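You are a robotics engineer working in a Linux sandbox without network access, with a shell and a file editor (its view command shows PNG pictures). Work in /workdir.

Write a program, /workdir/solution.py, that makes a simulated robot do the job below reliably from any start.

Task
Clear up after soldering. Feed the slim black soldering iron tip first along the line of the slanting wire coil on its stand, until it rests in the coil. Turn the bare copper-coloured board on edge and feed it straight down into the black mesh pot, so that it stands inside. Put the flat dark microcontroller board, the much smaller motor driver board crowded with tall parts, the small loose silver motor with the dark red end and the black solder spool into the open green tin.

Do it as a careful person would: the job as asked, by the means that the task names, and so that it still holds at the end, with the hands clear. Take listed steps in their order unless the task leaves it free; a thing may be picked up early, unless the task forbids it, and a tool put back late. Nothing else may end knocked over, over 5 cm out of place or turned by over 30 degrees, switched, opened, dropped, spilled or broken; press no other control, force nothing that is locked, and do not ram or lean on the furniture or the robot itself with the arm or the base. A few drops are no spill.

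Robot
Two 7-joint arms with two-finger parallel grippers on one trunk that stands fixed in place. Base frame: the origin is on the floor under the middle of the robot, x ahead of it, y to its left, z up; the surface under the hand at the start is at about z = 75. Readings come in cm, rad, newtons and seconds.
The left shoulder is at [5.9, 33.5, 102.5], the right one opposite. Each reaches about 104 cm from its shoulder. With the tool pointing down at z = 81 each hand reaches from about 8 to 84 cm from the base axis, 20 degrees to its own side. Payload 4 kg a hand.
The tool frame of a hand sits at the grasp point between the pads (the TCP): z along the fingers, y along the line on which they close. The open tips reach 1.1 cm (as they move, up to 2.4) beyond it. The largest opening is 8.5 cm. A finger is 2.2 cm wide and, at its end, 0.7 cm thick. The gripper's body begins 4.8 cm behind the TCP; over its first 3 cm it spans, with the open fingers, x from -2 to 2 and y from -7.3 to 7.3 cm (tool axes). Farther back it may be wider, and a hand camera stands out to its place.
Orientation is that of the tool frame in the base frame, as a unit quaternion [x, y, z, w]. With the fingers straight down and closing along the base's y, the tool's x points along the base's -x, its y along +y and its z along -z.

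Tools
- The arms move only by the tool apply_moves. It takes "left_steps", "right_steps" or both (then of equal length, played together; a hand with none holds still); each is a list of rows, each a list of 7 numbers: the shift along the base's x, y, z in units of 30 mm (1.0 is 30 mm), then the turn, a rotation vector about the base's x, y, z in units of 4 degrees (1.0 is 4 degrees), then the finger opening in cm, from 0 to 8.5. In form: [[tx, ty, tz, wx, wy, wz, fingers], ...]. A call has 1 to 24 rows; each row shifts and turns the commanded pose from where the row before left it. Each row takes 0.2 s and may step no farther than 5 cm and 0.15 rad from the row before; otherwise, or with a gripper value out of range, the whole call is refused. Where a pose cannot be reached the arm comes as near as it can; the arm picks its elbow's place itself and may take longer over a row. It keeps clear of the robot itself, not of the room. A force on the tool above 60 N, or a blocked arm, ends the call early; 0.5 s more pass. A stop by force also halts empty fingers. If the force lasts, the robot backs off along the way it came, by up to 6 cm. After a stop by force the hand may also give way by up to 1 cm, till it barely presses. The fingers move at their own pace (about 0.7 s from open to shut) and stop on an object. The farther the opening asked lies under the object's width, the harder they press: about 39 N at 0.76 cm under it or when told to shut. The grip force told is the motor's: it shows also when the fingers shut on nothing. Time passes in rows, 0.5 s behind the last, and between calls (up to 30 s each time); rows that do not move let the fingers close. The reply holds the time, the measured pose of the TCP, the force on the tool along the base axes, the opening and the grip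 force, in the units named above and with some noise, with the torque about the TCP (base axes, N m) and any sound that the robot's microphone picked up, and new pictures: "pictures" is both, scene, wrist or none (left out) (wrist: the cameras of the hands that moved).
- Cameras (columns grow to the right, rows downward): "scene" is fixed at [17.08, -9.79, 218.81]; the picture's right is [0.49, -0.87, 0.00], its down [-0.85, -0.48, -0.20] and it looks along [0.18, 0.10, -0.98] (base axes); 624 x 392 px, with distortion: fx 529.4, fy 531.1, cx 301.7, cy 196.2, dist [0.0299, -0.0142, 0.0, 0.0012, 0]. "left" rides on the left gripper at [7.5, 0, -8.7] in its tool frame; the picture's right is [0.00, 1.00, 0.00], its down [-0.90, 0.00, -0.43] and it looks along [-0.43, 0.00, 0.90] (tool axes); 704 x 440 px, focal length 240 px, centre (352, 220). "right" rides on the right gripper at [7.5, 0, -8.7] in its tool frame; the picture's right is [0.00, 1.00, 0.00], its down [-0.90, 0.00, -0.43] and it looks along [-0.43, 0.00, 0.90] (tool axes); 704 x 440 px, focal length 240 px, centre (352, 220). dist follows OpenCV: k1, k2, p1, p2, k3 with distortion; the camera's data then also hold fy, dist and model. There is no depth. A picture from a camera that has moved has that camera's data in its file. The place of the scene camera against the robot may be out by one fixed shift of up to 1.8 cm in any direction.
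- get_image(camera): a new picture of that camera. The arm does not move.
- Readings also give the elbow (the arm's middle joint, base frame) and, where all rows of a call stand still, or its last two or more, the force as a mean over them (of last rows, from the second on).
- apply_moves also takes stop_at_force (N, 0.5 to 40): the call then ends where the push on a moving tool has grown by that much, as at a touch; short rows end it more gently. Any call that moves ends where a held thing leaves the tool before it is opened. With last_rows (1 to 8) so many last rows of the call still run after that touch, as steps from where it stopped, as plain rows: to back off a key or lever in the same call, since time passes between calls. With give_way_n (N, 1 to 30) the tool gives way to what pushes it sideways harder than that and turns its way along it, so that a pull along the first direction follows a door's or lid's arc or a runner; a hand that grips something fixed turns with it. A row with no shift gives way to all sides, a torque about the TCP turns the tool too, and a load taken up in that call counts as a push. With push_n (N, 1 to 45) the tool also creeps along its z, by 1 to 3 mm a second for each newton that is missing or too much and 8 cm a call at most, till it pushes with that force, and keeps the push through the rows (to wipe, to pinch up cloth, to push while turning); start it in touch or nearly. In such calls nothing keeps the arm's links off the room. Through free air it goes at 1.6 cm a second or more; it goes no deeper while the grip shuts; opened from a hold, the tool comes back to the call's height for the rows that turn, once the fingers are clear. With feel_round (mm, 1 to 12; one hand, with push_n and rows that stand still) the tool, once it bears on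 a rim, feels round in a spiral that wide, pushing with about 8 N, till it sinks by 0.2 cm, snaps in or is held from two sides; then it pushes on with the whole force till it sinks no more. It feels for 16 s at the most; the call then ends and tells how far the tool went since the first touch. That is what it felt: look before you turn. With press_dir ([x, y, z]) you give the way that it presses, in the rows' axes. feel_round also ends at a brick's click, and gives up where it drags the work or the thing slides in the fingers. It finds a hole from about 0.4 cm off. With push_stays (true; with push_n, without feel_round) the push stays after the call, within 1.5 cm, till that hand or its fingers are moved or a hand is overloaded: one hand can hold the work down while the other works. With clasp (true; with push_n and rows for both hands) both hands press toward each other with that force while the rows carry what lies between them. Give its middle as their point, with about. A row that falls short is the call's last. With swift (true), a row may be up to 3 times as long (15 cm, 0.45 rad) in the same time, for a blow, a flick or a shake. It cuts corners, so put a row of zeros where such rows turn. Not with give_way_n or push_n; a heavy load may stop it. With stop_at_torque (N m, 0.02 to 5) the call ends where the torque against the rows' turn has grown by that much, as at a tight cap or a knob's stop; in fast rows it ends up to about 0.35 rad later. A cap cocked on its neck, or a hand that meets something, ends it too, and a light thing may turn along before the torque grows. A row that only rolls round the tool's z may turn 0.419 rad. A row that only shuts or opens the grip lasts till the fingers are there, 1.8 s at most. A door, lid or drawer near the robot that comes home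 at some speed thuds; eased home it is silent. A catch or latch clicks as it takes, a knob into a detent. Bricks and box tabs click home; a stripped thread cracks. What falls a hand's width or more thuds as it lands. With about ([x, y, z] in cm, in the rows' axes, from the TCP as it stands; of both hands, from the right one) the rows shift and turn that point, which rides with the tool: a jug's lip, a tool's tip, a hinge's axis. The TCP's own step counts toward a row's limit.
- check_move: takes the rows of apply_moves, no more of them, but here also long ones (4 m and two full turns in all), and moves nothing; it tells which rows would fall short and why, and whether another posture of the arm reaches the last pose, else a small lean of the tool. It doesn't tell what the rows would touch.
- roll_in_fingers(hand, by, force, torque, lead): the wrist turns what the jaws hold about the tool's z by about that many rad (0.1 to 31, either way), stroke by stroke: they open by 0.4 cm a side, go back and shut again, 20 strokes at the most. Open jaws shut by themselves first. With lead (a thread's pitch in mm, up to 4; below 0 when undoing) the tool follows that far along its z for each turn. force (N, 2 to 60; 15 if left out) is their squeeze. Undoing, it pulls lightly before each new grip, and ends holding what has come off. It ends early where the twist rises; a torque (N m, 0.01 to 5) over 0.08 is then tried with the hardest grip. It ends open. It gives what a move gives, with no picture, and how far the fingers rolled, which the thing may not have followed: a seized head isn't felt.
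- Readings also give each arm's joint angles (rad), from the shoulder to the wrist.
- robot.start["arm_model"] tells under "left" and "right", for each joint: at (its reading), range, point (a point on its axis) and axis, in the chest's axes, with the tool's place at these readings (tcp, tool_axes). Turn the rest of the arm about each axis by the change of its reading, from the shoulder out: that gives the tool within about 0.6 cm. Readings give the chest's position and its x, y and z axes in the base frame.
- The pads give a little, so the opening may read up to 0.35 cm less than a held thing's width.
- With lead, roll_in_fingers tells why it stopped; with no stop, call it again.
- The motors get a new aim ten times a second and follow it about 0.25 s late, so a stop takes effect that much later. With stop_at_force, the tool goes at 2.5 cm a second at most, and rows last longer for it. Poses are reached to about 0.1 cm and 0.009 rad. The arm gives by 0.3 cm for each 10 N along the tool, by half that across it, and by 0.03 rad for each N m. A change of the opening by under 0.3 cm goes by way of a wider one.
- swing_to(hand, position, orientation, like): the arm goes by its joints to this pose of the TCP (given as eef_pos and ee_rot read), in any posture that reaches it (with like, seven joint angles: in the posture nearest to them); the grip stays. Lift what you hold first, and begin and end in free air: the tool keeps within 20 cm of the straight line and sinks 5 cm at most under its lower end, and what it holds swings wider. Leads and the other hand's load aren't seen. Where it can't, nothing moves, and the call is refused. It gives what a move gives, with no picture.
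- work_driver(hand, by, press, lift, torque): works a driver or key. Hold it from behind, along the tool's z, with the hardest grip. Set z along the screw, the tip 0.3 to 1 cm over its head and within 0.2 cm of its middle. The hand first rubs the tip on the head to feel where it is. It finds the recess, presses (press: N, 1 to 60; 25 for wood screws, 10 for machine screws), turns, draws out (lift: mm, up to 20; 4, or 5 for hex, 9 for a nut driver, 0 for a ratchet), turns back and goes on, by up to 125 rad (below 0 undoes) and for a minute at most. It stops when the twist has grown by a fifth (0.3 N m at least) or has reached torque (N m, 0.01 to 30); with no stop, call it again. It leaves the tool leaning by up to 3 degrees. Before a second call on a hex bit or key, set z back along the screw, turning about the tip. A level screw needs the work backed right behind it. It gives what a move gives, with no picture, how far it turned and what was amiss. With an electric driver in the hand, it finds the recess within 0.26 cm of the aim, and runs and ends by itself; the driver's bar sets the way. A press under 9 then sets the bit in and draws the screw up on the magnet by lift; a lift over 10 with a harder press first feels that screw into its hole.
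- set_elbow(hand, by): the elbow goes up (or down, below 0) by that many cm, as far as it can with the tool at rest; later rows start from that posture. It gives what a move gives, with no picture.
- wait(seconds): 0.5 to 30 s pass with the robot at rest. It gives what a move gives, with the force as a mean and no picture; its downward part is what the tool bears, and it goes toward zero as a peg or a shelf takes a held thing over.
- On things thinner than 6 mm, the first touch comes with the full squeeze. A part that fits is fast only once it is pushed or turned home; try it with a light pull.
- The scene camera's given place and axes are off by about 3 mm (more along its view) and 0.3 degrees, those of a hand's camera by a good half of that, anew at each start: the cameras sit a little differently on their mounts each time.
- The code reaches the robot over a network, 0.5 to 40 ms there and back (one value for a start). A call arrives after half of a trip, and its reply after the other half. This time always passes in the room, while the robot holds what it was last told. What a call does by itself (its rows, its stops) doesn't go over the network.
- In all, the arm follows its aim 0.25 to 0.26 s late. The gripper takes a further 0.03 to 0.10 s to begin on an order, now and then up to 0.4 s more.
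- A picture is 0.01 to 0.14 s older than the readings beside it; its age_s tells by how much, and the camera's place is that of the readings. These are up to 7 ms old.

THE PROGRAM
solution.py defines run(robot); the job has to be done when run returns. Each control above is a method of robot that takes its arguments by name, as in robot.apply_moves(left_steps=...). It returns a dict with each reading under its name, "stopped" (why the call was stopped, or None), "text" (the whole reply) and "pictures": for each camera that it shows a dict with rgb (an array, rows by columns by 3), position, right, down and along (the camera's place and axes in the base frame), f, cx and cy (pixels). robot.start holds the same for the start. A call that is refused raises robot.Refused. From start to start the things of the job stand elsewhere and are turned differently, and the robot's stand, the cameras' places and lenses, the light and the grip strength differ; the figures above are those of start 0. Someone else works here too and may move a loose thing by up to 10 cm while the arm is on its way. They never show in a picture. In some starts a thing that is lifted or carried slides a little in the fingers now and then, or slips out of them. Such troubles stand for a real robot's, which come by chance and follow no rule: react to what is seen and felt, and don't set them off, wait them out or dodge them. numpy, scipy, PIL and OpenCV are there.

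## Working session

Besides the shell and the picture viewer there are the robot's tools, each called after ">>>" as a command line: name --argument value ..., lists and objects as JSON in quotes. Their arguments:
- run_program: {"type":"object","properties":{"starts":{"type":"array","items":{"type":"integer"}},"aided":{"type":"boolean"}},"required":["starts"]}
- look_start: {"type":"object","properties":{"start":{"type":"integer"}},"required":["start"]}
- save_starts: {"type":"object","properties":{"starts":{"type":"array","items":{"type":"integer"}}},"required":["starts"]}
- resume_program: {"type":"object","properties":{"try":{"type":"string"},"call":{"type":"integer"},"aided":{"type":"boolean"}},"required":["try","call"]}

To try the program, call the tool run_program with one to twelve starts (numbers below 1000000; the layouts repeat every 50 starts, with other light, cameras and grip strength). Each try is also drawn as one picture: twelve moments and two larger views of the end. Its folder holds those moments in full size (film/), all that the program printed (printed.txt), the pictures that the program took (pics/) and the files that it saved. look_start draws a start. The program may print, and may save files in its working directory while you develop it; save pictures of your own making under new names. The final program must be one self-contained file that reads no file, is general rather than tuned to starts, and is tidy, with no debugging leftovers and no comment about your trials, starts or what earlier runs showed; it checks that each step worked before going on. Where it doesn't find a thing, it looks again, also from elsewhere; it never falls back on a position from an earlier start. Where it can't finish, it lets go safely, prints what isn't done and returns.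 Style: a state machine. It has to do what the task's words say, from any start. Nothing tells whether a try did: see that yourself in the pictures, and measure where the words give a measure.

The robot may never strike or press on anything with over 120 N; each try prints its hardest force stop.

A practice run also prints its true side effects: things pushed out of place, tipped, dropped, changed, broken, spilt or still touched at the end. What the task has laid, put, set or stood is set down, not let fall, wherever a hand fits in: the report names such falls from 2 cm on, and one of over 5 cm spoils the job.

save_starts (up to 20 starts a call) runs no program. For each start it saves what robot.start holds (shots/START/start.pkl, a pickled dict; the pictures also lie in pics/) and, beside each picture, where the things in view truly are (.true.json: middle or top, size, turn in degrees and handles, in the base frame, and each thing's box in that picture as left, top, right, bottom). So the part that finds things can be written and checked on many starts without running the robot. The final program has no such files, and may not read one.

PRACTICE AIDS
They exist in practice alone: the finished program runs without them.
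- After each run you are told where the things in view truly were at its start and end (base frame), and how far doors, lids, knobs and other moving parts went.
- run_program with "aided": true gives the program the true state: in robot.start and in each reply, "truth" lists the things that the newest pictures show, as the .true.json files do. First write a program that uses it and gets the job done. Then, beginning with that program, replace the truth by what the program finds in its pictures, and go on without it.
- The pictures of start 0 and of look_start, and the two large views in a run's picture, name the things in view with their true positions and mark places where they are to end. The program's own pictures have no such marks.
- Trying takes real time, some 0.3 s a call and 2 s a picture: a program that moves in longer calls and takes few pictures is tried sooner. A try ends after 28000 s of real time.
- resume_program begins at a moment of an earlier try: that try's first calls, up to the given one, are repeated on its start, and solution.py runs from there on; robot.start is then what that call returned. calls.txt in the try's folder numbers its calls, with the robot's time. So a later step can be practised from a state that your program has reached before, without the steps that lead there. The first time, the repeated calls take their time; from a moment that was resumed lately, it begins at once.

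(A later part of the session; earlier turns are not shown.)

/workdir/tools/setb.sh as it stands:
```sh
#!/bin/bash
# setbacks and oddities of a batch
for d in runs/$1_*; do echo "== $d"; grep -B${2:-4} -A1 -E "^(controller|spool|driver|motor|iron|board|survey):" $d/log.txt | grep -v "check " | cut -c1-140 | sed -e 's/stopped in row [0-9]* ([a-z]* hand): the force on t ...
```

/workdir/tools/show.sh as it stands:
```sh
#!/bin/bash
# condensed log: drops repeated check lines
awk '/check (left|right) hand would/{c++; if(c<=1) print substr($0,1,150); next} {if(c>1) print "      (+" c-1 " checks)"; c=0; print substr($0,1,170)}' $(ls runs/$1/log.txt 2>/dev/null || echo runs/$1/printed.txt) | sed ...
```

>>> run_program --starts '[76,77,78,79,81,83,85,86,88,89]' --aided true

```text
start 76: the program ran to its end; ended at 432 s after 304 calls; force stops 0; side effects: none; picture: runs/038_start76/film.png
truly, at the start (base frame, cm): cordless soldering iron middle [48.8, -8.8, 75.6], turned -90.0 degrees; iron stand coil top [67.0, -6.0, 76.2], turned -90.0 degrees; copper perfboard middle [47.7, -17.5, 75.1], turned 149.0 degrees; pen pot top [54.9, -46.2, 75.4], turned 37.0 degrees; microcontroller board middle [53.0, -0.6, 75.7], turned 77.0 degrees; battery tin top [55.6, 20.6, 75.4], turned 29.0 degrees; motor driver board middle [74.5, 13.8, 76.4], turned -80.0 degrees; small brushed motor middle [49.2, 52.6, 76.2], turned -70.0 degrees; solder spool middle [49.2, 34.8, 76.7], turned 175.0 degrees; iron stand middle [67.0, -8.0, 78.2], turned -90.0 degrees; battery tin middle [55.6, 20.6, 77.5], turned 29.0 degrees; pen pot middle [54.9, -46.2, 79.9], turned 37.0 degrees; data cable middle [77.6, -16.2, 75.3]; usb plug middle [82.3, -11.2, 75.4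], turned 17.0 degrees; anticlockwise propeller middle [73.9, 58.5, 98.0], turned -90.0 degrees
truly, at the end (base frame, cm): cordless soldering iron middle [67.0, -9.0, 81.1], turned 17.0 degrees; iron stand coil top [67.0, -5.3, 76.2], turned -89.0 degrees; copper perfboard middle [55.1, -47.8, 78.7], turned -180.0 degrees; pen pot top [54.9, -46.2, 75.4], turned 37.0 degrees; microcontroller board middle [52.0, 19.2, 76.1], turned 119.0 degrees; battery tin top [55.6, 20.6, 75.4], turned 29.0 degrees; motor driver board middle [59.1, 17.7, 76.8], turned -149.0 degrees; small brushed motor middle [55.1, 24.7, 76.5], turned -150.0 degrees; solder spool middle [60.0, 23.1, 77.1], turned -159.0 degrees; pen pot middle [54.9, -46.2, 79.9], turned 37.0 degrees; battery tin middle [55.6, 20.6, 77.5], turned 29.0 degrees
truly, parts that move: front left motor turns from 0 (shut) to 360 (open) degrees: 0 at the start, 0 to 0 on the way, 0 at the end; transmitter power switch slides from 0 (shut) to 8 (open) mm: 0 at the start, 0 to 0 on the way, 0 at the end; roll trim slider slides from -8 (shut) to 8 (open) mm: -0 at the start, -0 to -0 on the way, -0 at the end; pitch stick turns from 0 (shut) to 24 (open) degrees: 0 at the start, 0 to 0 on the way, 0 at the end; kitchen scale tare button slides from 0 (shut) to 2 (open) mm: -0 at the start, -0 to -0 on the way, -0 at the end; sprung minus contact slides from 0 (shut) to 5 (open) mm: -0 at the start, -0 to -0 on the way, -0 at the end; iron power switch slides from 0 (shut) to 6 (open) mm: 0 at the start, 0 to 0 on the way, 0 at the end; roll gimbal turns from 0 (shut) to 24 (open) degrees: -0 at the start, -0 to -0 on the way, -0 at the end
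setbacks {} done 6 cpu 91

start 77: the program ran to its end; ended at 443 s after 314 calls; force stops 0; side effects: none; picture: runs/038_start77/film.png
truly, at the start (base frame, cm): cordless soldering iron middle [43.8, -8.8, 75.6], turned -90.0 degrees; iron stand coil top [62.0, -6.0, 76.2], turned -90.0 degrees; copper perfboard middle [57.3, -20.2, 75.1], turned -106.0 degrees; pen pot top [54.4, -33.7, 75.4], turned 71.0 degrees; microcontroller board middle [52.4, 1.5, 75.7], turned -175.0 degrees; battery tin top [53.2, 18.6, 75.4], turned 2.0 degrees; motor driver board middle [73.5, 18.3, 76.4], turned -83.0 degrees; small brushed motor middle [69.6, 23.3, 76.2], turned -93.0 degrees; solder spool middle [44.6, 37.0, 76.7], turned 73.0 degrees; battery tin middle [53.2, 18.6, 77.5], turned 2.0 degrees; iron stand middle [62.0, -8.0, 78.2], turned -90.0 degrees; pen pot middle [54.4, -33.7, 79.9], turned 71.0 degrees; anticlockwise propeller middle [68.9, 58.5, 98.0], turned -90.0 degrees; data cable middle [72.6, -16.2, 75.3]; earphone splitter middle [71.6, 32.4, 75.3], turned 165.0 degrees; clockwise propeller middle [89.1, 33.4, 98.0], turned -90.0 degrees
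truly, at the end (base frame, cm): cordless soldering iron middle [61.8, -8.9, 81.1], turned 17.0 degrees; iron stand coil top [61.8, -5.2, 76.2], turned -91.0 degrees; copper perfboard middle [54.4, -35.5, 78.6], turned 179.0 degrees; pen pot top [54.4, -33.7, 75.4], turned 71.0 degrees; microcontroller board middle [49.4, 18.2, 76.1], turned -88.0 degrees; battery tin top [53.2, 18.6, 75.4], turned 2.0 degrees; motor driver board middle [54.5, 23.0, 76.8], turned 1.0 degrees; small brushed motor middle [54.9, 15.2, 76.5], turned -87.0 degrees; solder spool middle [58.2, 18.8, 77.1], turned 75.0 degrees; pen pot middle [54.4, -33.7, 79.9], turned 71.0 degrees; anticlockwise propeller middle [68.9, 58.5, 98.0], turned -90.0 degrees; battery tin middle [53.2, 18.6, 77.5], turned 2.0 degrees; iron power switch middle [61.0, -11.0, 83.2], slid to 0.0 (shut 0.0, open 0.6)
truly, parts that move: transmitter power switch slides from 0 (shut) to 8 (open) mm: 0 at the start, 0 to 0 on the way, 0 at the end; front left motor turns from 0 (shut) to 360 (open) degrees: 0 at the start, 0 to 0 on the way, 0 at the end; roll trim slider slides from -8 (shut) to 8 (open) mm: -0 at the start, -0 to -0 on the way, -0 at the end; pitch stick turns from 0 (shut) to 24 (open) degrees: 0 at the start, 0 to 0 on the way, 0 at the end; roll gimbal turns from 0 (shut) to 24 (open) degrees: -0 at the start, -0 to -0 on the way, -0 at the end; kitchen scale tare button slides from 0 (shut) to 2 (open) mm: -0 at the start, -0 to -0 on the way, -0 at the end; sprung minus contact slides from 0 (shut) to 5 (open) mm: -0 at the start, -0 to -0 on the way, -0 at the end; iron power switch slides from 0 (shut) to 6 (open) mm: 0 at the start, 0 to 0 on the way, 0 at the end
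setbacks {} done 6 cpu 91

start 78: the program ran to its end; ended at 459 s after 321 calls; force stops 0; side effects: none; picture: runs/038_start78/film.png
truly, at the start (base frame, cm): cordless soldering iron middle [43.8, -8.8, 75.6], turned -90.0 degrees; iron stand coil top [62.0, -6.0, 76.2], turned -90.0 degrees; copper perfboard middle [43.0, -18.2, 75.1], turned 137.0 degrees; pen pot top [53.0, -31.3, 75.4], turned -42.0 degrees; microcontroller board middle [50.3, 7.7, 75.7], turned 98.0 degrees; battery tin top [47.8, 22.7, 75.4], turned 98.0 degrees; motor driver board middle [63.4, 18.6, 76.4], turned 16.0 degrees; small brushed motor middle [66.5, 25.0, 76.2], turned 74.0 degrees; solder spool middle [47.9, 44.9, 76.7], turned -28.0 degrees; battery tin middle [47.8, 22.7, 77.5], turned 98.0 degrees; iron stand middle [62.0, -8.0, 78.2], turned -90.0 degrees; pen pot middle [53.0, -31.3, 79.9], turned -42.0 degrees; earphone splitter middle [71.6, 32.4, 75.3], turned 165.0 degrees; anticlockwise propeller middle [68.9, 58.5, 98.0], turned -90.0 degrees; front left motor middle [68.9, 58.5, 94.8], turned to 0.0 degrees (shut 0.0, open 360.0); transmitter power switch middle [79.6, 13.9, 81.0], slid to 0.0 (shut 0.0, open 0.8)
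truly, at the end (base frame, cm): cordless soldering iron middle [62.0, -9.2, 81.1], turned 16.0 degrees; iron stand coil top [61.9, -5.4, 76.2], turned -90.0 degrees; copper perfboard middle [53.2, -33.0, 78.6], turned -179.0 degrees; pen pot top [53.0, -31.3, 75.4], turned -42.0 degrees; microcontroller board middle [48.3, 18.9, 76.1], turned 6.0 degrees; battery tin top [47.8, 22.7, 75.4], turned 98.0 degrees; motor driver board middle [50.5, 24.4, 76.9], turned 32.0 degrees; small brushed motor middle [43.5, 23.4, 76.5], turned 97.0 degrees; solder spool middle [47.3, 27.8, 77.1], turned -120.0 degrees; pen pot middle [53.0, -31.3, 79.9], turned -42.0 degrees; anticlockwise propeller middle [68.9, 58.5, 98.0], turned -90.0 degrees; front left motor middle [68.9, 58.5, 94.8], turned to 0.0 degrees (shut 0.0, open 360.0); battery tin middle [47.8, 22.7, 77.5], turned 98.0 degrees; iron power switch middle [61.2, -11.2, 83.3], slid to 0.0 (shut 0.0, open 0.6)
truly, parts that move: front left motor turns from 0 (shut) to 360 (open) degrees: 0 at the start, 0 to 0 on the way, 0 at the end; transmitter power switch slides from 0 (shut) to 8 (open) mm: 0 at the start, 0 to 0 on the way, 0 at the end; pitch stick turns from 0 (shut) to 24 (open) degrees: 0 at the start, 0 to 0 on the way, 0 at the end; yaw trim slider slides from -8 (shut) to 8 (open) mm: -0 at the start, -0 to -0 on the way, -0 at the end; roll trim slider slides from -8 (shut) to 8 (open) mm: -0 at the start, -0 to -0 on the way, -0 at the end; roll gimbal turns from 0 (shut) to 24 (open) degrees: -0 at the start, -0 to -0 on the way, -0 at the end; kitchen scale tare button slides from 0 (shut) to 2 (open) mm: -0 at the start, -0 to -0 on the way, -0 at the end; sprung minus contact slides from 0 (shut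) to 5 (open) mm: -0 at the start, -0 to -0 on the way, -0 at the end
setbacks {'driver': 1} done 6 cpu 103

start 79: the program ran to its end; ended at 487 s after 318 calls; force stops 0; side effects: none; picture: runs/038_start79/film.png
truly, at the start (base frame, cm): cordless soldering iron middle [48.8, -8.8, 75.6], turned -90.0 degrees; iron stand coil top [67.0, -6.0, 76.2], turned -90.0 degrees; copper perfboard middle [56.8, -19.8, 75.1], turned 127.0 degrees; pen pot top [70.1, -54.7, 75.4], turned -175.0 degrees; microcontroller board middle [55.1, 10.9, 75.7], turned -176.0 degrees; battery tin top [54.6, 27.5, 75.4], turned 49.0 degrees; motor driver board middle [64.9, -1.2, 76.4], turned -91.0 degrees; small brushed motor middle [52.6, 53.2, 76.2], turned -125.0 degrees; solder spool middle [73.5, 23.9, 76.7], turned 160.0 degrees; battery tin middle [54.6, 27.5, 77.5], turned 49.0 degrees; iron stand middle [67.0, -8.0, 78.2], turned -90.0 degrees
truly, at the end (base frame, cm): cordless soldering iron middle [66.9, -8.9, 81.1], turned 18.0 degrees; iron stand coil top [66.9, -5.1, 76.2], turned -90.0 degrees; copper perfboard middle [70.1, -56.5, 78.6], turned -180.0 degrees; pen pot top [70.1, -54.7, 75.4], turned -175.0 degrees; microcontroller board middle [52.0, 24.5, 76.1], turned -41.0 degrees; battery tin top [54.6, 27.5, 75.4], turned 49.0 degrees; motor driver board middle [57.9, 26.6, 76.8], turned -103.0 degrees; small brushed motor middle [52.9, 30.8, 76.5], turned -41.0 degrees; solder spool middle [57.3, 31.6, 77.1], turned -137.0 degrees; battery tin middle [54.6, 27.5, 77.5], turned 49.0 degrees; pen pot middle [70.1, -54.7, 79.9], turned -175.0 degrees
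truly, parts that move: front right motor turns from 0 (shut) to 360 (open) degrees: -0 at the start, -0 to -0 on the way, -0 at the end; front left motor turns from 0 (shut) to 360 (open) degrees: 0 at the start, 0 to 0 on the way, 0 at the end; transmitter power switch slides from 0 (shut) to 8 (open) mm: 0 at the start, 0 to 0 on the way, 0 at the end; roll trim slider slides from -8 (shut) to 8 (open) mm: -0 at the start, -0 to -0 on the way, -0 at the end; pitch stick turns from 0 (shut) to 24 (open) degrees: 0 at the start, 0 to 0 on the way, 0 at the end; kitchen scale tare button slides from 0 (shut) to 2 (open) mm: -0 at the start, -0 to -0 on the way, -0 at the end; sprung minus contact slides from 0 (shut) to 5 (open) mm: -0 at the start, -0 to -0 on the way, -0 at the end; iron power switch slides from 0 (shut) to 6 (open) mm: 0 at the start, 0 to 0 on the way, 0 at the end
setbacks {} done 6 cpu 97

start 81: the program ran to its end; ended at 645 s after 458 calls; force stops 0; side effects: none; picture: runs/038_start81/film.png
truly, at the start (base frame, cm): cordless soldering iron middle [43.8, -3.8, 75.6], turned -90.0 degrees; iron stand coil top [62.0, -1.0, 76.2], turned -90.0 degrees; copper perfboard middle [44.3, -36.7, 75.1], turned -157.0 degrees; pen pot top [56.1, -42.7, 75.4], turned 125.0 degrees; microcontroller board middle [47.1, 4.6, 75.7], turned 115.0 degrees; battery tin top [46.4, 26.0, 75.4], turned 180.0 degrees; motor driver board middle [58.3, 7.6, 76.4], turned 88.0 degrees; small brushed motor middle [51.9, 55.0, 76.2], turned -141.0 degrees; solder spool middle [56.2, 49.1, 76.7], turned -156.0 degrees; battery tin middle [46.4, 26.0, 77.5], turned 180.0 degrees; iron stand middle [62.0, -3.0, 78.2], turned -90.0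 degrees; pen pot middle [56.1, -42.7, 79.9], turned 125.0 degrees; data cable middle [72.6, -11.2, 75.3]
truly, at the end (base frame, cm): cordless soldering iron middle [61.9, -3.9, 81.1], turned 16.0 degrees; iron stand coil top [61.9, -0.2, 76.2], turned -90.0 degrees; copper perfboard middle [56.1, -44.5, 78.6], turned 179.0 degrees; pen pot top [56.2, -42.7, 75.4], turned 125.0 degrees; microcontroller board middle [42.6, 26.3, 76.1], turned 90.0 degrees; battery tin top [46.4, 26.0, 75.4], turned 180.0 degrees; motor driver board middle [48.1, 21.7, 76.8], turned 2.0 degrees; small brushed motor middle [48.7, 29.8, 76.5], turned 0.0 degrees; solder spool middle [51.4, 25.9, 77.1], turned -166.0 degrees; pen pot middle [56.2, -42.7, 79.9], turned 125.0 degrees; battery tin middle [46.4, 26.0, 77.5], turned 180.0 degrees; anticlockwise propeller middle [68.9, 63.5, 98.0], turned -90.0 degrees; front left motor middle [68.9, 63.5, 94.8], turned to 0.0 degrees (shut 0.0, open 360.0)
truly, parts that move: front left motor turns from 0 (shut) to 360 (open) degrees: 0 at the start, 0 to 0 on the way, 0 at the end; front right motor turns from 0 (shut) to 360 (open) degrees: -0 at the start, -0 to -0 on the way, -0 at the end; transmitter power switch slides from 0 (shut) to 8 (open) mm: 0 at the start, 0 to 0 on the way, 0 at the end; roll trim slider slides from -8 (shut) to 8 (open) mm: -0 at the start, -0 to -0 on the way, -0 at the end; pitch stick turns from 0 (shut) to 24 (open) degrees: 0 at the start, 0 to 0 on the way, 0 at the end; kitchen scale tare button slides from 0 (shut) to 2 (open) mm: -0 at the start, -0 to -0 on the way, -0 at the end; sprung minus contact slides from 0 (shut) to 5 (open) mm: -0 at the start, -0 to -0 on the way, -0 at the end; roll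 gimbal turns from 0 (shut) to 24 (open) degrees: -0 at the start, -0 to -0 on the way, -0 at the end
setbacks {'board': 2, 'spool': 1} done 6 cpu 107

start 83: the program ran to its end; ended at 466 s after 329 calls; force stops 0; side effects: none; picture: runs/038_start83/film.png
truly, at the start (base frame, cm): cordless soldering iron middle [43.8, -13.8, 75.6], turned -90.0 degrees; iron stand coil top [62.0, -11.0, 76.2], turned -90.0 degrees; copper perfboard middle [50.6, -37.5, 75.1], turned 167.0 degrees; pen pot top [61.7, -52.7, 75.4], turned 95.0 degrees; microcontroller board middle [53.1, -5.9, 75.7], turned 12.0 degrees; battery tin top [63.7, 14.4, 75.4], turned -9.0 degrees; motor driver board middle [56.1, 2.9, 76.4], turned -147.0 degrees; small brushed motor middle [42.1, 17.0, 76.2], turned 164.0 degrees; solder spool middle [48.1, 22.9, 76.7], turned 37.0 degrees; pen pot middle [61.7, -52.7, 79.9], turned 95.0 degrees; battery tin middle [63.7, 14.4, 77.5], turned -9.0 degrees; iron stand middle [62.0, -13.0, 78.2], turned -90.0 degrees; bench brush middle [75.0, -51.0, 76.4], turned -80.0 degrees; data cable middle [72.6, -21.2, 75.3]; transmitter power switch middle [79.6, 8.9, 81.0], slid to 0.0 (shut 0.0, open 0.8); usb plug middle [77.3, -16.2, 75.4], turned 17.0 degrees
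truly, at the end (base frame, cm): cordless soldering iron middle [62.0, -14.0, 81.1], turned 18.0 degrees; iron stand coil top [62.0, -10.3, 76.2], turned -89.0 degrees; copper perfboard middle [61.9, -54.3, 78.6], turned -174.0 degrees; microcontroller board middle [67.7, 13.7, 76.1], turned 81.0 degrees; battery tin top [63.7, 14.4, 75.4], turned -9.0 degrees; motor driver board middle [63.2, 17.9, 76.8], turned 92.0 degrees; small brushed motor middle [61.8, 10.5, 76.5], turned 171.0 degrees; solder spool middle [58.7, 15.0, 77.1], turned 33.0 degrees; pen pot middle [61.7, -52.7, 79.9], turned 95.0 degrees; iron power switch middle [61.3, -16.1, 83.2], slid to 0.0 (shut 0.0, open 0.6)
truly, parts that move: transmitter power switch slides from 0 (shut) to 8 (open) mm: 0 at the start, 0 to 0 on the way, 0 at the end; front left motor turns from 0 (shut) to 360 (open) degrees: 0 at the start, 0 to 0 on the way, 0 at the end; yaw trim slider slides from -8 (shut) to 8 (open) mm: -0 at the start, -0 to -0 on the way, -0 at the end; roll trim slider slides from -8 (shut) to 8 (open) mm: -0 at the start, -0 to -0 on the way, -0 at the end; pitch stick turns from 0 (shut) to 24 (open) degrees: 0 at the start, 0 to 0 on the way, 0 at the end; roll gimbal turns from 0 (shut) to 24 (open) degrees: -0 at the start, -0 to -0 on the way, -0 at the end; pitch trim slider slides from -8 (shut) to 8 (open) mm: -0 at the start, -0 to -0 on the way, -0 at the end; kitchen scale tare button slides from 0 (shut) to 2 (open) mm: -0 at the start, -0 to -0 on the way, -0 at the end
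setbacks {'board': 1} done 6 cpu 96

start 85: the program ran to its end; ended at 518 s after 356 calls; force stops 0; side effects: none; picture: runs/038_start85/film.png
truly, at the start (base frame, cm): cordless soldering iron middle [43.8, -8.8, 75.6], turned -90.0 degrees; iron stand coil top [62.0, -6.0, 76.2], turned -90.0 degrees; copper perfboard middle [46.6, -16.3, 75.1], turned -13.0 degrees; pen pot top [46.1, -47.2, 75.4], turned -172.0 degrees; microcontroller board middle [68.7, 17.1, 75.7], turned 12.0 degrees; battery tin top [48.6, 16.9, 75.4], turned -135.0 degrees; motor driver board middle [62.5, -1.8, 76.4], turned -20.0 degrees; small brushed motor middle [60.8, 47.3, 76.2], turned 76.0 degrees; solder spool middle [49.1, 37.4, 76.7], turned -45.0 degrees; battery tin middle [48.6, 16.9, 77.5], turned -135.0 degrees; iron stand middle [62.0, -8.0, 78.2], turned -90.0 degrees; clockwise propeller middle [89.1, 33.4, 98.0], turned -90.0 degrees; data cable middle [72.6, -16.2, 75.3]; front right motor middle [89.1, 33.4, 94.8], turned to -0.0 degrees (shut 0.0, open 360.0); round data plug middle [79.2, 8.2, 77.1], turned -14.0 degrees; anticlockwise propeller middle [68.9, 58.5, 98.0], turned -90.0 degrees
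truly, at the end (base frame, cm): cordless soldering iron middle [62.0, -8.9, 81.1], turned 18.0 degrees; iron stand coil top [62.0, -5.1, 76.2], turned -89.0 degrees; copper perfboard middle [46.0, -48.9, 78.6], turned -4.0 degrees; pen pot top [46.1, -47.2, 75.4], turned -172.0 degrees; microcontroller board middle [46.1, 13.9, 76.1], turned 136.0 degrees; battery tin top [48.6, 16.9, 75.4], turned -135.0 degrees; motor driver board middle [46.9, 20.8, 76.8], turned -135.0 degrees; small brushed motor middle [52.0, 15.7, 76.5], turned -48.0 degrees; solder spool middle [52.3, 20.4, 77.1], turned -2.0 degrees; pen pot middle [46.1, -47.2, 79.9], turned -172.0 degrees; anticlockwise propeller middle [68.9, 58.5, 98.0], turned -90.0 degrees; front left motor middle [68.9, 58.5, 94.8], turned to 0.0 degrees (shut 0.0, open 360.0); battery tin middle [48.6, 16.9, 77.5], turned -135.0 degrees; iron power switch middle [61.3, -11.0, 83.2], slid to 0.0 (shut 0.0, open 0.6)
truly, parts that move: front right motor turns from 0 (shut) to 360 (open) degrees: -0 at the start, -0 to -0 on the way, -0 at the end; front left motor turns from 0 (shut) to 360 (open) degrees: 0 at the start, 0 to 0 on the way, 0 at the end; pitch stick turns from 0 (shut) to 24 (open) degrees: 0 at the start, 0 to 0 on the way, 0 at the end; transmitter power switch slides from 0 (shut) to 8 (open) mm: 0 at the start, 0 to 0 on the way, 0 at the end; roll gimbal turns from 0 (shut) to 24 (open) degrees: -0 at the start, -0 to -0 on the way, -0 at the end; kitchen scale tare button slides from 0 (shut) to 2 (open) mm: -0 at the start, -0 to -0 on the way, -0 at the end; sprung minus contact slides from 0 (shut) to 5 (open) mm: -0 at the start, -0 to -0 on the way, -0 at the end; roll trim slider slides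 from -8 (shut) to 8 (open) mm: -0 at the start, -0 to -0 on the way, -0 at the end
setbacks {'iron': 1, 'board': 1} done 6 cpu 104

start 86: the program ran to its end; ended at 493 s after 338 calls; force stops 0; side effects: none; picture: runs/038_start86/film.png
truly, at the start (base frame, cm): cordless soldering iron middle [48.8, -3.8, 75.6], turned -90.0 degrees; iron stand coil top [67.0, -1.0, 76.2], turned -90.0 degrees; copper perfboard middle [51.9, -39.0, 75.1], turned -7.0 degrees; pen pot top [59.3, -50.6, 75.4], turned -128.0 degrees; microcontroller board middle [53.8, 7.8, 75.7], turned 90.0 degrees; battery tin top [57.0, 27.3, 75.4], turned 9.0 degrees; motor driver board middle [64.8, 12.9, 76.4], turned 177.0 degrees; small brushed motor middle [52.0, 42.6, 76.2], turned -163.0 degrees; solder spool middle [55.4, 57.9, 76.7], turned -161.0 degrees; battery tin middle [57.0, 27.3, 77.5], turned 9.0 degrees; earphone splitter middle [76.6, 37.4, 75.3], turned 165.0 degrees; iron stand middle [67.0, -3.0, 78.2], turned -90.0 degrees; round data plug middle [84.2, 13.2, 77.1], turned -14.0 degrees; clockwise propeller middle [94.1, 38.4, 98.0], turned -90.0 degrees; front right motor middle [94.1, 38.4, 94.8], turned to -0.0 degrees (shut 0.0, open 360.0); broken propeller middle [86.3, 36.0, 75.3], turned 121.0 degrees
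truly, at the end (base frame, cm): cordless soldering iron middle [67.1, -4.0, 81.1], turned 19.0 degrees; iron stand coil top [67.1, -0.2, 76.2], turned -89.0 degrees; copper perfboard middle [59.5, -52.4, 78.7], turned 0.0 degrees; pen pot top [59.3, -50.6, 75.4], turned -128.0 degrees; microcontroller board middle [53.3, 26.7, 76.1], turned 99.0 degrees; battery tin top [57.0, 27.3, 75.4], turned 9.0 degrees; motor driver board middle [58.2, 31.0, 76.8], turned 113.0 degrees; small brushed motor middle [58.8, 24.4, 76.5], turned -81.0 degrees; solder spool middle [61.9, 28.2, 77.1], turned 129.0 degrees; pen pot middle [59.3, -50.6, 79.9], turned -128.0 degrees; battery tin middle [57.0, 27.3, 77.5], turned 9.0 degrees; anticlockwise propeller middle [73.9, 63.5, 98.0], turned -90.0 degrees; front left motor middle [73.9, 63.5, 94.8], turned to 0.0 degrees (shut 0.0, open 360.0)
truly, parts that move: front right motor turns from 0 (shut) to 360 (open) degrees: -0 at the start, -0 to -0 on the way, -0 at the end; front left motor turns from 0 (shut) to 360 (open) degrees: 0 at the start, 0 to 0 on the way, 0 at the end; transmitter power switch slides from 0 (shut) to 8 (open) mm: 0 at the start, 0 to 0 on the way, 0 at the end; roll trim slider slides from -8 (shut) to 8 (open) mm: -0 at the start, -0 to -0 on the way, -0 at the end; pitch stick turns from 0 (shut) to 24 (open) degrees: 0 at the start, 0 to 0 on the way, 0 at the end; sprung minus contact slides from 0 (shut) to 5 (open) mm: -0 at the start, -0 to -0 on the way, -0 at the end; kitchen scale tare button slides from 0 (shut) to 2 (open) mm: -0 at the start, -0 to -0 on the way, -0 at the end; roll gimbal turns from 0 (shut) to 24 (open) degrees: -0 at the start, -0 to -0 on the way, -0 at the end
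setbacks {} done 6 cpu 93

start 88: the program ran to its end; ended at 446 s after 305 calls; force stops 0; side effects: none; picture: runs/038_start88/film.png
truly, at the start (base frame, cm): cordless soldering iron middle [48.8, -8.8, 75.6], turned -90.0 degrees; iron stand coil top [67.0, -6.0, 76.2], turned -90.0 degrees; copper perfboard middle [51.7, -23.5, 75.1], turned 54.0 degrees; pen pot top [51.2, -43.2, 75.4], turned -58.0 degrees; microcontroller board middle [59.9, 2.1, 75.7], turned 103.0 degrees; battery tin top [52.2, 20.7, 75.4], turned 169.0 degrees; motor driver board middle [61.8, -6.9, 76.4], turned -101.0 degrees; small brushed motor middle [49.4, 43.4, 76.2], turned 138.0 degrees; solder spool middle [77.2, 20.6, 76.7], turned 47.0 degrees; battery tin middle [52.2, 20.7, 77.5], turned 169.0 degrees; pen pot middle [51.2, -43.2, 79.9], turned -58.0 degrees; iron stand middle [67.0, -8.0, 78.2], turned -90.0 degrees; earphone splitter middle [76.6, 32.4, 75.3], turned 165.0 degrees; transmitter power switch middle [84.6, 13.9, 81.0], slid to 0.0 (shut 0.0, open 0.8); anticlockwise propeller middle [73.9, 58.5, 98.0], turned -90.0 degrees; front left motor middle [73.9, 58.5, 94.8], turned to 0.0 degrees (shut 0.0, open 360.0)
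truly, at the end (base frame, cm): cordless soldering iron middle [67.1, -9.0, 81.1], turned 19.0 degrees; iron stand coil top [67.1, -5.2, 76.2], turned -90.0 degrees; copper perfboard middle [51.4, -44.9, 78.7], turned 0.0 degrees; pen pot top [51.2, -43.2, 75.4], turned -58.0 degrees; microcontroller board middle [56.4, 19.8, 76.1], turned 78.0 degrees; battery tin top [52.2, 20.7, 75.4], turned 169.0 degrees; motor driver board middle [49.5, 17.1, 76.8], turned 167.0 degrees; small brushed motor middle [52.0, 24.5, 76.5], turned 169.0 degrees; solder spool middle [47.7, 21.8, 77.1], turned 52.0 degrees; pen pot middle [51.2, -43.2, 79.9], turned -58.0 degrees; battery tin middle [52.2, 20.7, 77.5], turned 169.0 degrees
truly, parts that move: transmitter power switch slides from 0 (shut) to 8 (open) mm: 0 at the start, 0 to 0 on the way, 0 at the end; front left motor turns from 0 (shut) to 360 (open) degrees: 0 at the start, 0 to 0 on the way, 0 at the end; roll trim slider slides from -8 (shut) to 8 (open) mm: -0 at the start, -0 to -0 on the way, -0 at the end; pitch stick turns from 0 (shut) to 24 (open) degrees: 0 at the start, 0 to 0 on the way, 0 at the end; sprung minus contact slides from 0 (shut) to 5 (open) mm: -0 at the start, -0 to -0 on the way, -0 at the end; kitchen scale tare button slides from 0 (shut) to 2 (open) mm: -0 at the start, -0 to -0 on the way, -0 at the end; iron power switch slides from 0 (shut) to 6 (open) mm: 0 at the start, 0 to 0 on the way, 0 at the end; bind button slides from 0 (shut) to 2 (open) mm: -0 at the start, -0 to -0 on the way, -0 at the end
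setbacks {} done 6 cpu 95

start 89: the program ran to its end; ended at 557 s after 388 calls; force stops 0; side effects: none; picture: runs/038_start89/film.png
truly, at the start (base frame, cm): cordless soldering iron middle [48.8, -8.8, 75.6], turned -90.0 degrees; iron stand coil top [67.0, -6.0, 76.2], turned -90.0 degrees; copper perfboard middle [53.3, -27.3, 75.1], turned -156.0 degrees; pen pot top [68.2, -49.5, 75.4], turned -2.0 degrees; microcontroller board middle [48.7, 3.0, 75.7], turned -67.0 degrees; battery tin top [60.0, 22.0, 75.4], turned -90.0 degrees; motor driver board middle [47.7, 14.1, 76.4], turned 128.0 degrees; small brushed motor middle [59.0, 38.6, 76.2], turned 49.0 degrees; solder spool middle [57.0, 46.8, 76.7], turned 150.0 degrees; battery tin middle [60.0, 22.0, 77.5], turned -90.0 degrees; iron stand middle [67.0, -8.0, 78.2], turned -90.0 degrees; anticlockwise propeller middle [73.9, 58.5, 98.0], turned -90.0 degrees
truly, at the end (base frame, cm): cordless soldering iron middle [67.0, -8.9, 81.1], turned 17.0 degrees; iron stand coil top [67.0, -5.2, 76.2], turned -90.0 degrees; copper perfboard middle [68.2, -51.3, 78.6], turned 179.0 degrees; pen pot top [68.2, -49.5, 75.4], turned -2.0 degrees; microcontroller board middle [60.1, 18.1, 76.1], turned 180.0 degrees; battery tin top [60.0, 22.0, 75.4], turned -90.0 degrees; motor driver board middle [55.7, 23.5, 76.8], turned 82.0 degrees; small brushed motor middle [63.8, 24.3, 76.5], turned 90.0 degrees; solder spool middle [60.0, 27.1, 77.1], turned -26.0 degrees; anticlockwise propeller middle [73.9, 58.5, 98.0], turned -90.0 degrees; pen pot middle [68.2, -49.5, 79.9], turned -2.0 degrees; battery tin middle [60.0, 22.0, 77.5], turned -90.0 degrees
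truly, parts that move: front right motor turns from 0 (shut) to 360 (open) degrees: -0 at the start, -0 to -0 on the way, -0 at the end; front left motor turns from 0 (shut) to 360 (open) degrees: 0 at the start, 0 to 0 on the way, 0 at the end; transmitter power switch slides from 0 (shut) to 8 (open) mm: 0 at the start, 0 to 0 on the way, 0 at the end; roll trim slider slides from -8 (shut) to 8 (open) mm: -0 at the start, -0 to -0 on the way, -0 at the end; pitch stick turns from 0 (shut) to 24 (open) degrees: 0 at the start, 0 to 0 on the way, 0 at the end; sprung minus contact slides from 0 (shut) to 5 (open) mm: -0 at the start, -0 to -0 on the way, -0 at the end; kitchen scale tare button slides from 0 (shut) to 2 (open) mm: -0 at the start, -0 to -0 on the way, -0 at the end; roll gimbal turns from 0 (shut) to 24 (open) degrees: -0 at the start, -0 to -0 on the way, -0 at the end
setbacks {'iron': 1} done 6 cpu 111
```

```bash
cd /workdir; cp prog.py dev/prog_038.py; tools/setb.sh 038 5
```

```text
== runs/038_start76
 [191] lean 15.382565657025221;
== runs/038_start77
 [199] lean 16.658633447349217; [306] covered True; [309] covered True; [309] covered True;
== runs/038_start78
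   [251] spot r2.5 v1 driver#6 0.47 seen 0.97 [63.46 18.82 75.  ] 6 err [0.06 0.22] -10.4
   [254] spot r2.5 v1 driver#6 0.43 seen 0.95 [63.51 18.56 75.  ] -17 err [ 0.11 -0.04] -32.9
   [257] spot r2.5 v1 driver#6 0.67 seen 0.97 [63.39 18.63 75.  ] 13 err [-0.01  0.03] -2.7
   [260] spot r2.5 v1 driver#6 0.54 seen 0.97 [63.36 18.56 75.  ] 14 err [-0.04 -0.04] -2.2
   [263] spot r2.5 v1 driver#6 0.42 seen 0.95 [63.46 18.77 75.  ] -8 err [0.06 0.17] -23.9
driver: the driver does not stay put
[263] recover driver/driver t=378.4 cpu=89
 [186] lean 16.526477373249985;
== runs/038_start79
 [206] lean 15.553942021821832;
== runs/038_start81
   [164] fingers left 6.46 w6.49 g0.0 F[0.3, -0.3, -1.1] p[ 46.01 -28.69  83.55] z[-0.   -0.87 -0.5 ] az-90
[165] feed_board board/board t=238.2 cpu=71
   [170] HELD board off [-5.19 -0.18 18.05] -79.6 w 0.02 z 92.8
   [170] 249.4 right stopped in row 17 (right hand): the held thing left the tool p[53.97, -41.06, 97.24] F[-0.6, 0.0, -0.1] w0.02
   SOUND , [-0.0001, 0.0, 1.0]] heard: thud stopped in row 17 (right hand): the held thing left the
board: the board left the fingers
[170] recover board/board t=249.4 cpu=72
--
   [240] HELD board off [ 0.05 -0.    0.03] 0.1 w 0.18 z 81.5
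   [240] fingers left 6.46 w6.47 g0.1 F[0.1, -0.7, -0.1] p[ 45.97 -28.89  83.56] z[ 0.   -0.87 -0.49] az-90
[241] feed_board board/board t=342.6 cpu=78
   [246] HELD board off [ 0.92 17.19  8.81] -39.9 w 0.0 z 93.9
   [246] 352.0 right stopped in row 8 (right hand): the held thing left the tool; p[46.0, -33.55, 96.83] F[0.5, 0.4, 0.6] w0.0
board: the board left the fingers
[246] recover board/board t=352.0 cpu=78
--
   [348] spot r2.5 v1 spool#8 0.89 seen 0.97 [56.26 49.02 75.  ] 7 err [ 0.06 -0.08] 0.5
   [351] spot r2.5 v1 spool#8 0.91 seen 0.97 [56.22 49.02 75.  ] 10 err [ 0.02 -0.08] 0.4
   [357] fingers left 3.10 w4.32 g28.6 F[0.2, 0.4, 0.8] p[55.98 48.96 77.62] z[ 0.2   0.01 -0.98] az2
   [358] HELD spool off [-1.21 -0.19  6.14] -0.0 w 3.07 z 81.3
   [358] 506.4 left stopped in row 10 (left hand): the held thing left the tool; p[56.0, 49.11, 83.88] F[0.0, -0.3, -0.6] w3.07
spool: the spool left the fingers
[358] recover spool/spool t=506.4 cpu=88
 [179] lean None; [316] lean 15.249299137589938;
== runs/038_start83
   [187] HELD board off [-0.03 -0.01 -0.05] -0.1 w 0.17 z 81.6
   [187] fingers left 6.45 w6.55 g0.0 F[0.4, 0.2, -1.3] p[ 50.02 -28.85  83.65] z[ 0.01 -0.87 -0.5 ] az-90
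[188] feed_board board/board t=270.9 cpu=75
   [193] HELD board off [ 0.2   1.46 10.92] -14.9 w 0.0 z 89.5
   SOUND 0.0], [0.0, 0.0, 1.0]] heard: thud
board: the board left the fingers
[193] recover board/board t=282.0 cpu=75
 [203] lean 17.84525548809267; [212] lean 17.705240610084303;
== runs/038_start85
   TRUTH cordless soldering iron [45.1, -8.2, 75.6] -> [45.8, -7.9, 75.6] -88.0 90
   [115] spot r2.5 v1 iron#4 0.70 seen 0.96 [43.77 -8.73 75.  ] 0 err [-2.03 -0.83] -1.8
   TRUTH cordless soldering iron [45.8, -7.9, 75.6] -> [52.7, -5.0, 75.6] -73.0 90
   [121] fingers left -0.10 w0.0 g26.1 F[-1.0, 0.1, -0.3] p[42.48 -8.67 77.74] z[ 0.17  0.   -0.98] az-0
   [122] fingers left 2.80 w2.8 g0.0 F[-0.2, 0.2, -0.5] p[42.48 -8.67 77.74] z[ 0.17  0.   -0.98] az-0
iron: the fingers missed the iron
[122] recover iron/iron t=163.1 cpu=68
--
   [177] 248.4 left STOP p[46.62, -16.9, 77.2] F[0.2, -1.3, 0.8] w5.74
   [178] fingers left 3.70 w4.96 g32.1 F[-1.0, 0.4, 3.6] p[ 46.63 -16.93  77.34] z[-0.08 -0.33 -0.94] az-103
   [179] HELD board off [-0.06  0.05  0.06] -0.0 w 4.96 z 77.9
[179] hand_over board/board t=251.5 cpu=77
   [181] HELD board off [-4.82 -0.19  4.45] -40.0 w 3.73 z 81.4
board: the board left the fingers
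[181] recover board/board t=255.8 cpu=79
 [247] lean 18.69412254901271; [347] covered True; [350] covered True;
== runs/038_start86
 [221] lean 12.235849799716492; [330] covered True; [333] covered True; [333] covered True; [333] covered True;
== runs/038_start88
 [190] lean 15.026603868061034;
== runs/038_start89
   [120] HELD iron off [0.16 0.04 0.01] 0.1 w 1.19 z 78.1
[120] aim_iron iron/iron t=159.0 cpu=66
   [122] HELD iron off [ 1.1  -0.39  3.25] -13.3 w 1.19 z 87.2
   [123] HELD iron off [ 2.74 -0.18 13.61] 34.5 w 0.0 z 87.2
   [123] 165.6 left stopped in row 4 (left hand): the held thing left the tool;  p[61.76, -12.02, 89.7] F[0.6, 0.5, -0.6] w0.0
iron: the iron left the fingers
[123] recover iron/iron t=165.6 cpu=66
 [261] lean 14.853255387485733; [380] covered True; [383] covered True;
```

```bash
cd /workdir && tools/show.sh 038_start78 | sed -n '/take_part driver/,/check_part driver/p' | cut -c1-140; cat tools/zoom.py; cat tools/pp.py
```

```text
[239] take_part driver/driver t=355.9 cpu=81
   [242] spot r2.5 v1 driver#6 0.55 seen 0.97 [63.34 18.61 75.  ] 14 err [-0.06  0.01] -2.1
   [245] spot r2.5 v1 driver#6 0.46 seen 0.95 [63.44 18.64 75.  ] -14 err [0.04 0.04] -30.2
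   [248] spot r2.5 v1 driver#6 0.63 seen 0.97 [63.33 18.58 75.  ] 13 err [-0.07 -0.02] -2.6
   [251] spot r2.5 v1 driver#6 0.47 seen 0.97 [63.46 18.82 75.  ] 6 err [0.06 0.22] -10.4
   [254] spot r2.5 v1 driver#6 0.43 seen 0.95 [63.51 18.56 75.  ] -17 err [ 0.11 -0.04] -32.9
   [257] spot r2.5 v1 driver#6 0.67 seen 0.97 [63.39 18.63 75.  ] 13 err [-0.01  0.03] -2.7
   [260] spot r2.5 v1 driver#6 0.54 seen 0.97 [63.36 18.56 75.  ] 14 err [-0.04 -0.04] -2.2
   [263] spot r2.5 v1 driver#6 0.42 seen 0.95 [63.46 18.77 75.  ] -8 err [0.06 0.17] -23.9
driver: the driver does not stay put
[263] recover driver/driver t=378.4 cpu=89
[264] take_part driver/driver t=381.5 cpu=90
   [267] spot r2.5 v1 driver#6 0.55 seen 0.97 [63.31 18.56 75.  ] 15 err [-0.09 -0.04] -0.6
   [270] spot r2.5 v1 driver#6 0.56 seen 0.97 [63.53 18.77 75.  ] 9 err [0.13 0.17] -7.1
   [273] spot r2.5 v1 driver#6 0.42 seen 0.96 [63.51 18.67 75.  ] -9 err [0.11 0.07] -24.9
   TRUTH motor driver board [63.4, 18.6, 76.4] -> [63.2, 18.3, 76.4] 12.0 1
   [277] fingers left 1.00 w1.91 g21.6 F[0.2, 0.2, 0.5] p[64.27 18.51 77.72] z[-0.  0. -1.] az-9
   [278] HELD driver off [-0.24  0.36 -0.01] 2.0 w 1.91 z 81.2
[278] place_part driver/driver t=400.1 cpu=93
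   [281] in_place tin True
   [284] 407.6 left STOP p[51.69, 24.59, 79.19] F[0.1, 0.0, 0.6] w1.91
   TRUTH motor driver board [50.7, 24.1, 77.9] -> [50.8, 24.4, 77.2] 27.0 21
   [285] fingers left 2.51 w2.51 g0.4 F[-0.5, -0.3, -0.4] p[51.7  24.68 79.16] z[-0.01  0.   -1.  ] az7
   TRUTH motor driver board [50.8, 24.4, 77.2] -> [50.5, 24.4, 76.9] 32.0 7
[286] check_part driver/driver t=411.7 cpu=93
# python3 -m tools.zoom NAME HALF RUN:n,n ... : close crops round a thing's true place
from tools.eye import *
from tools.pp import entry
name,half=sys.argv[1],float(sys.argv[2]); ims=[]
for a in sys.argv[3:]:
    r,ns=a.split(':')
    for n in ns.split(','):
        s=entry(r,int(n)); v=View(s['pic'],Pose(*s['mount']),s['colour'],s['width']); t=s['truth'][TR[name]]; c=np.array(t['centre'])
        u=v.project(c); k=240/v.pose.local(c)[2]*half; M=np.array([[170/k,0,170-u[0]*170/k],[0,170/k,170-u[1]*170/k]])
        im=cv2.warpAffine((np.clip(s['pic']['rgb']/255.,0,1)**0.6*255).astype(np.uint8)[:,:,::-1],M,(340,340),flags=cv2.INTER_CUBIC)
        cv2.putText(im,f"{s['n']} {t['centre']} {t['yaw']} {t.get('tilt')}",(2,12),0,0.42,(0,255,255)); ims.append(im)
while len(ims)%4: ims.append(ims[0]*0)
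cv2.imwrite('v/zoom.png',np.vstack([np.hstack(ims[i:i+4]) for i in range(0,len(ims),4)]))
# python3 -m tools.pp RUN:n RUN:n ... : pictures of the log, by call number
import sys,glob,pickle,cv2,numpy as np
from tools.mont import mont,save
def entry(run,n):
    for f in sorted(glob.glob(f'/workdir/runs/{run}/log*.pkl')):
        L=pickle.load(open(f,'rb'))
        if L and L[-1]['n']>=n:
            s=[x for x in L if x['n']>=n][0]; s['pic']['rgb']=cv2.imdecode(s['pic']['png'],1); return s
if __name__=='__main__':
    ims=[]
    for a in sys.argv[1:]:
        r,ns=a.split(':')
        for n in ns.split(','):
            s=entry(r,int(n)); im=(np.clip(s['pic']['rgb']/255.,0,1)**0.6*255).astype(np.uint8)[:,:,::-1].copy(); cv2.putText(im,f"{r} {s['n']} {s['tag']}",(4,14),0,0.5,(0,255,255)); ims.append(im)
    while len(ims)%2: ims.append(ims[0]*0)
    cv2.imwrite('/workdir/v/pp.png',np.vstack([np.hstack(ims[i:i+2]) for i in range(0,len(ims),2)]))
```

```bash
cd /workdir && python3 -m tools.zoom driver 4 038_start78:242,245,248,251,254,257,270,273
```

```text
(no output)
```

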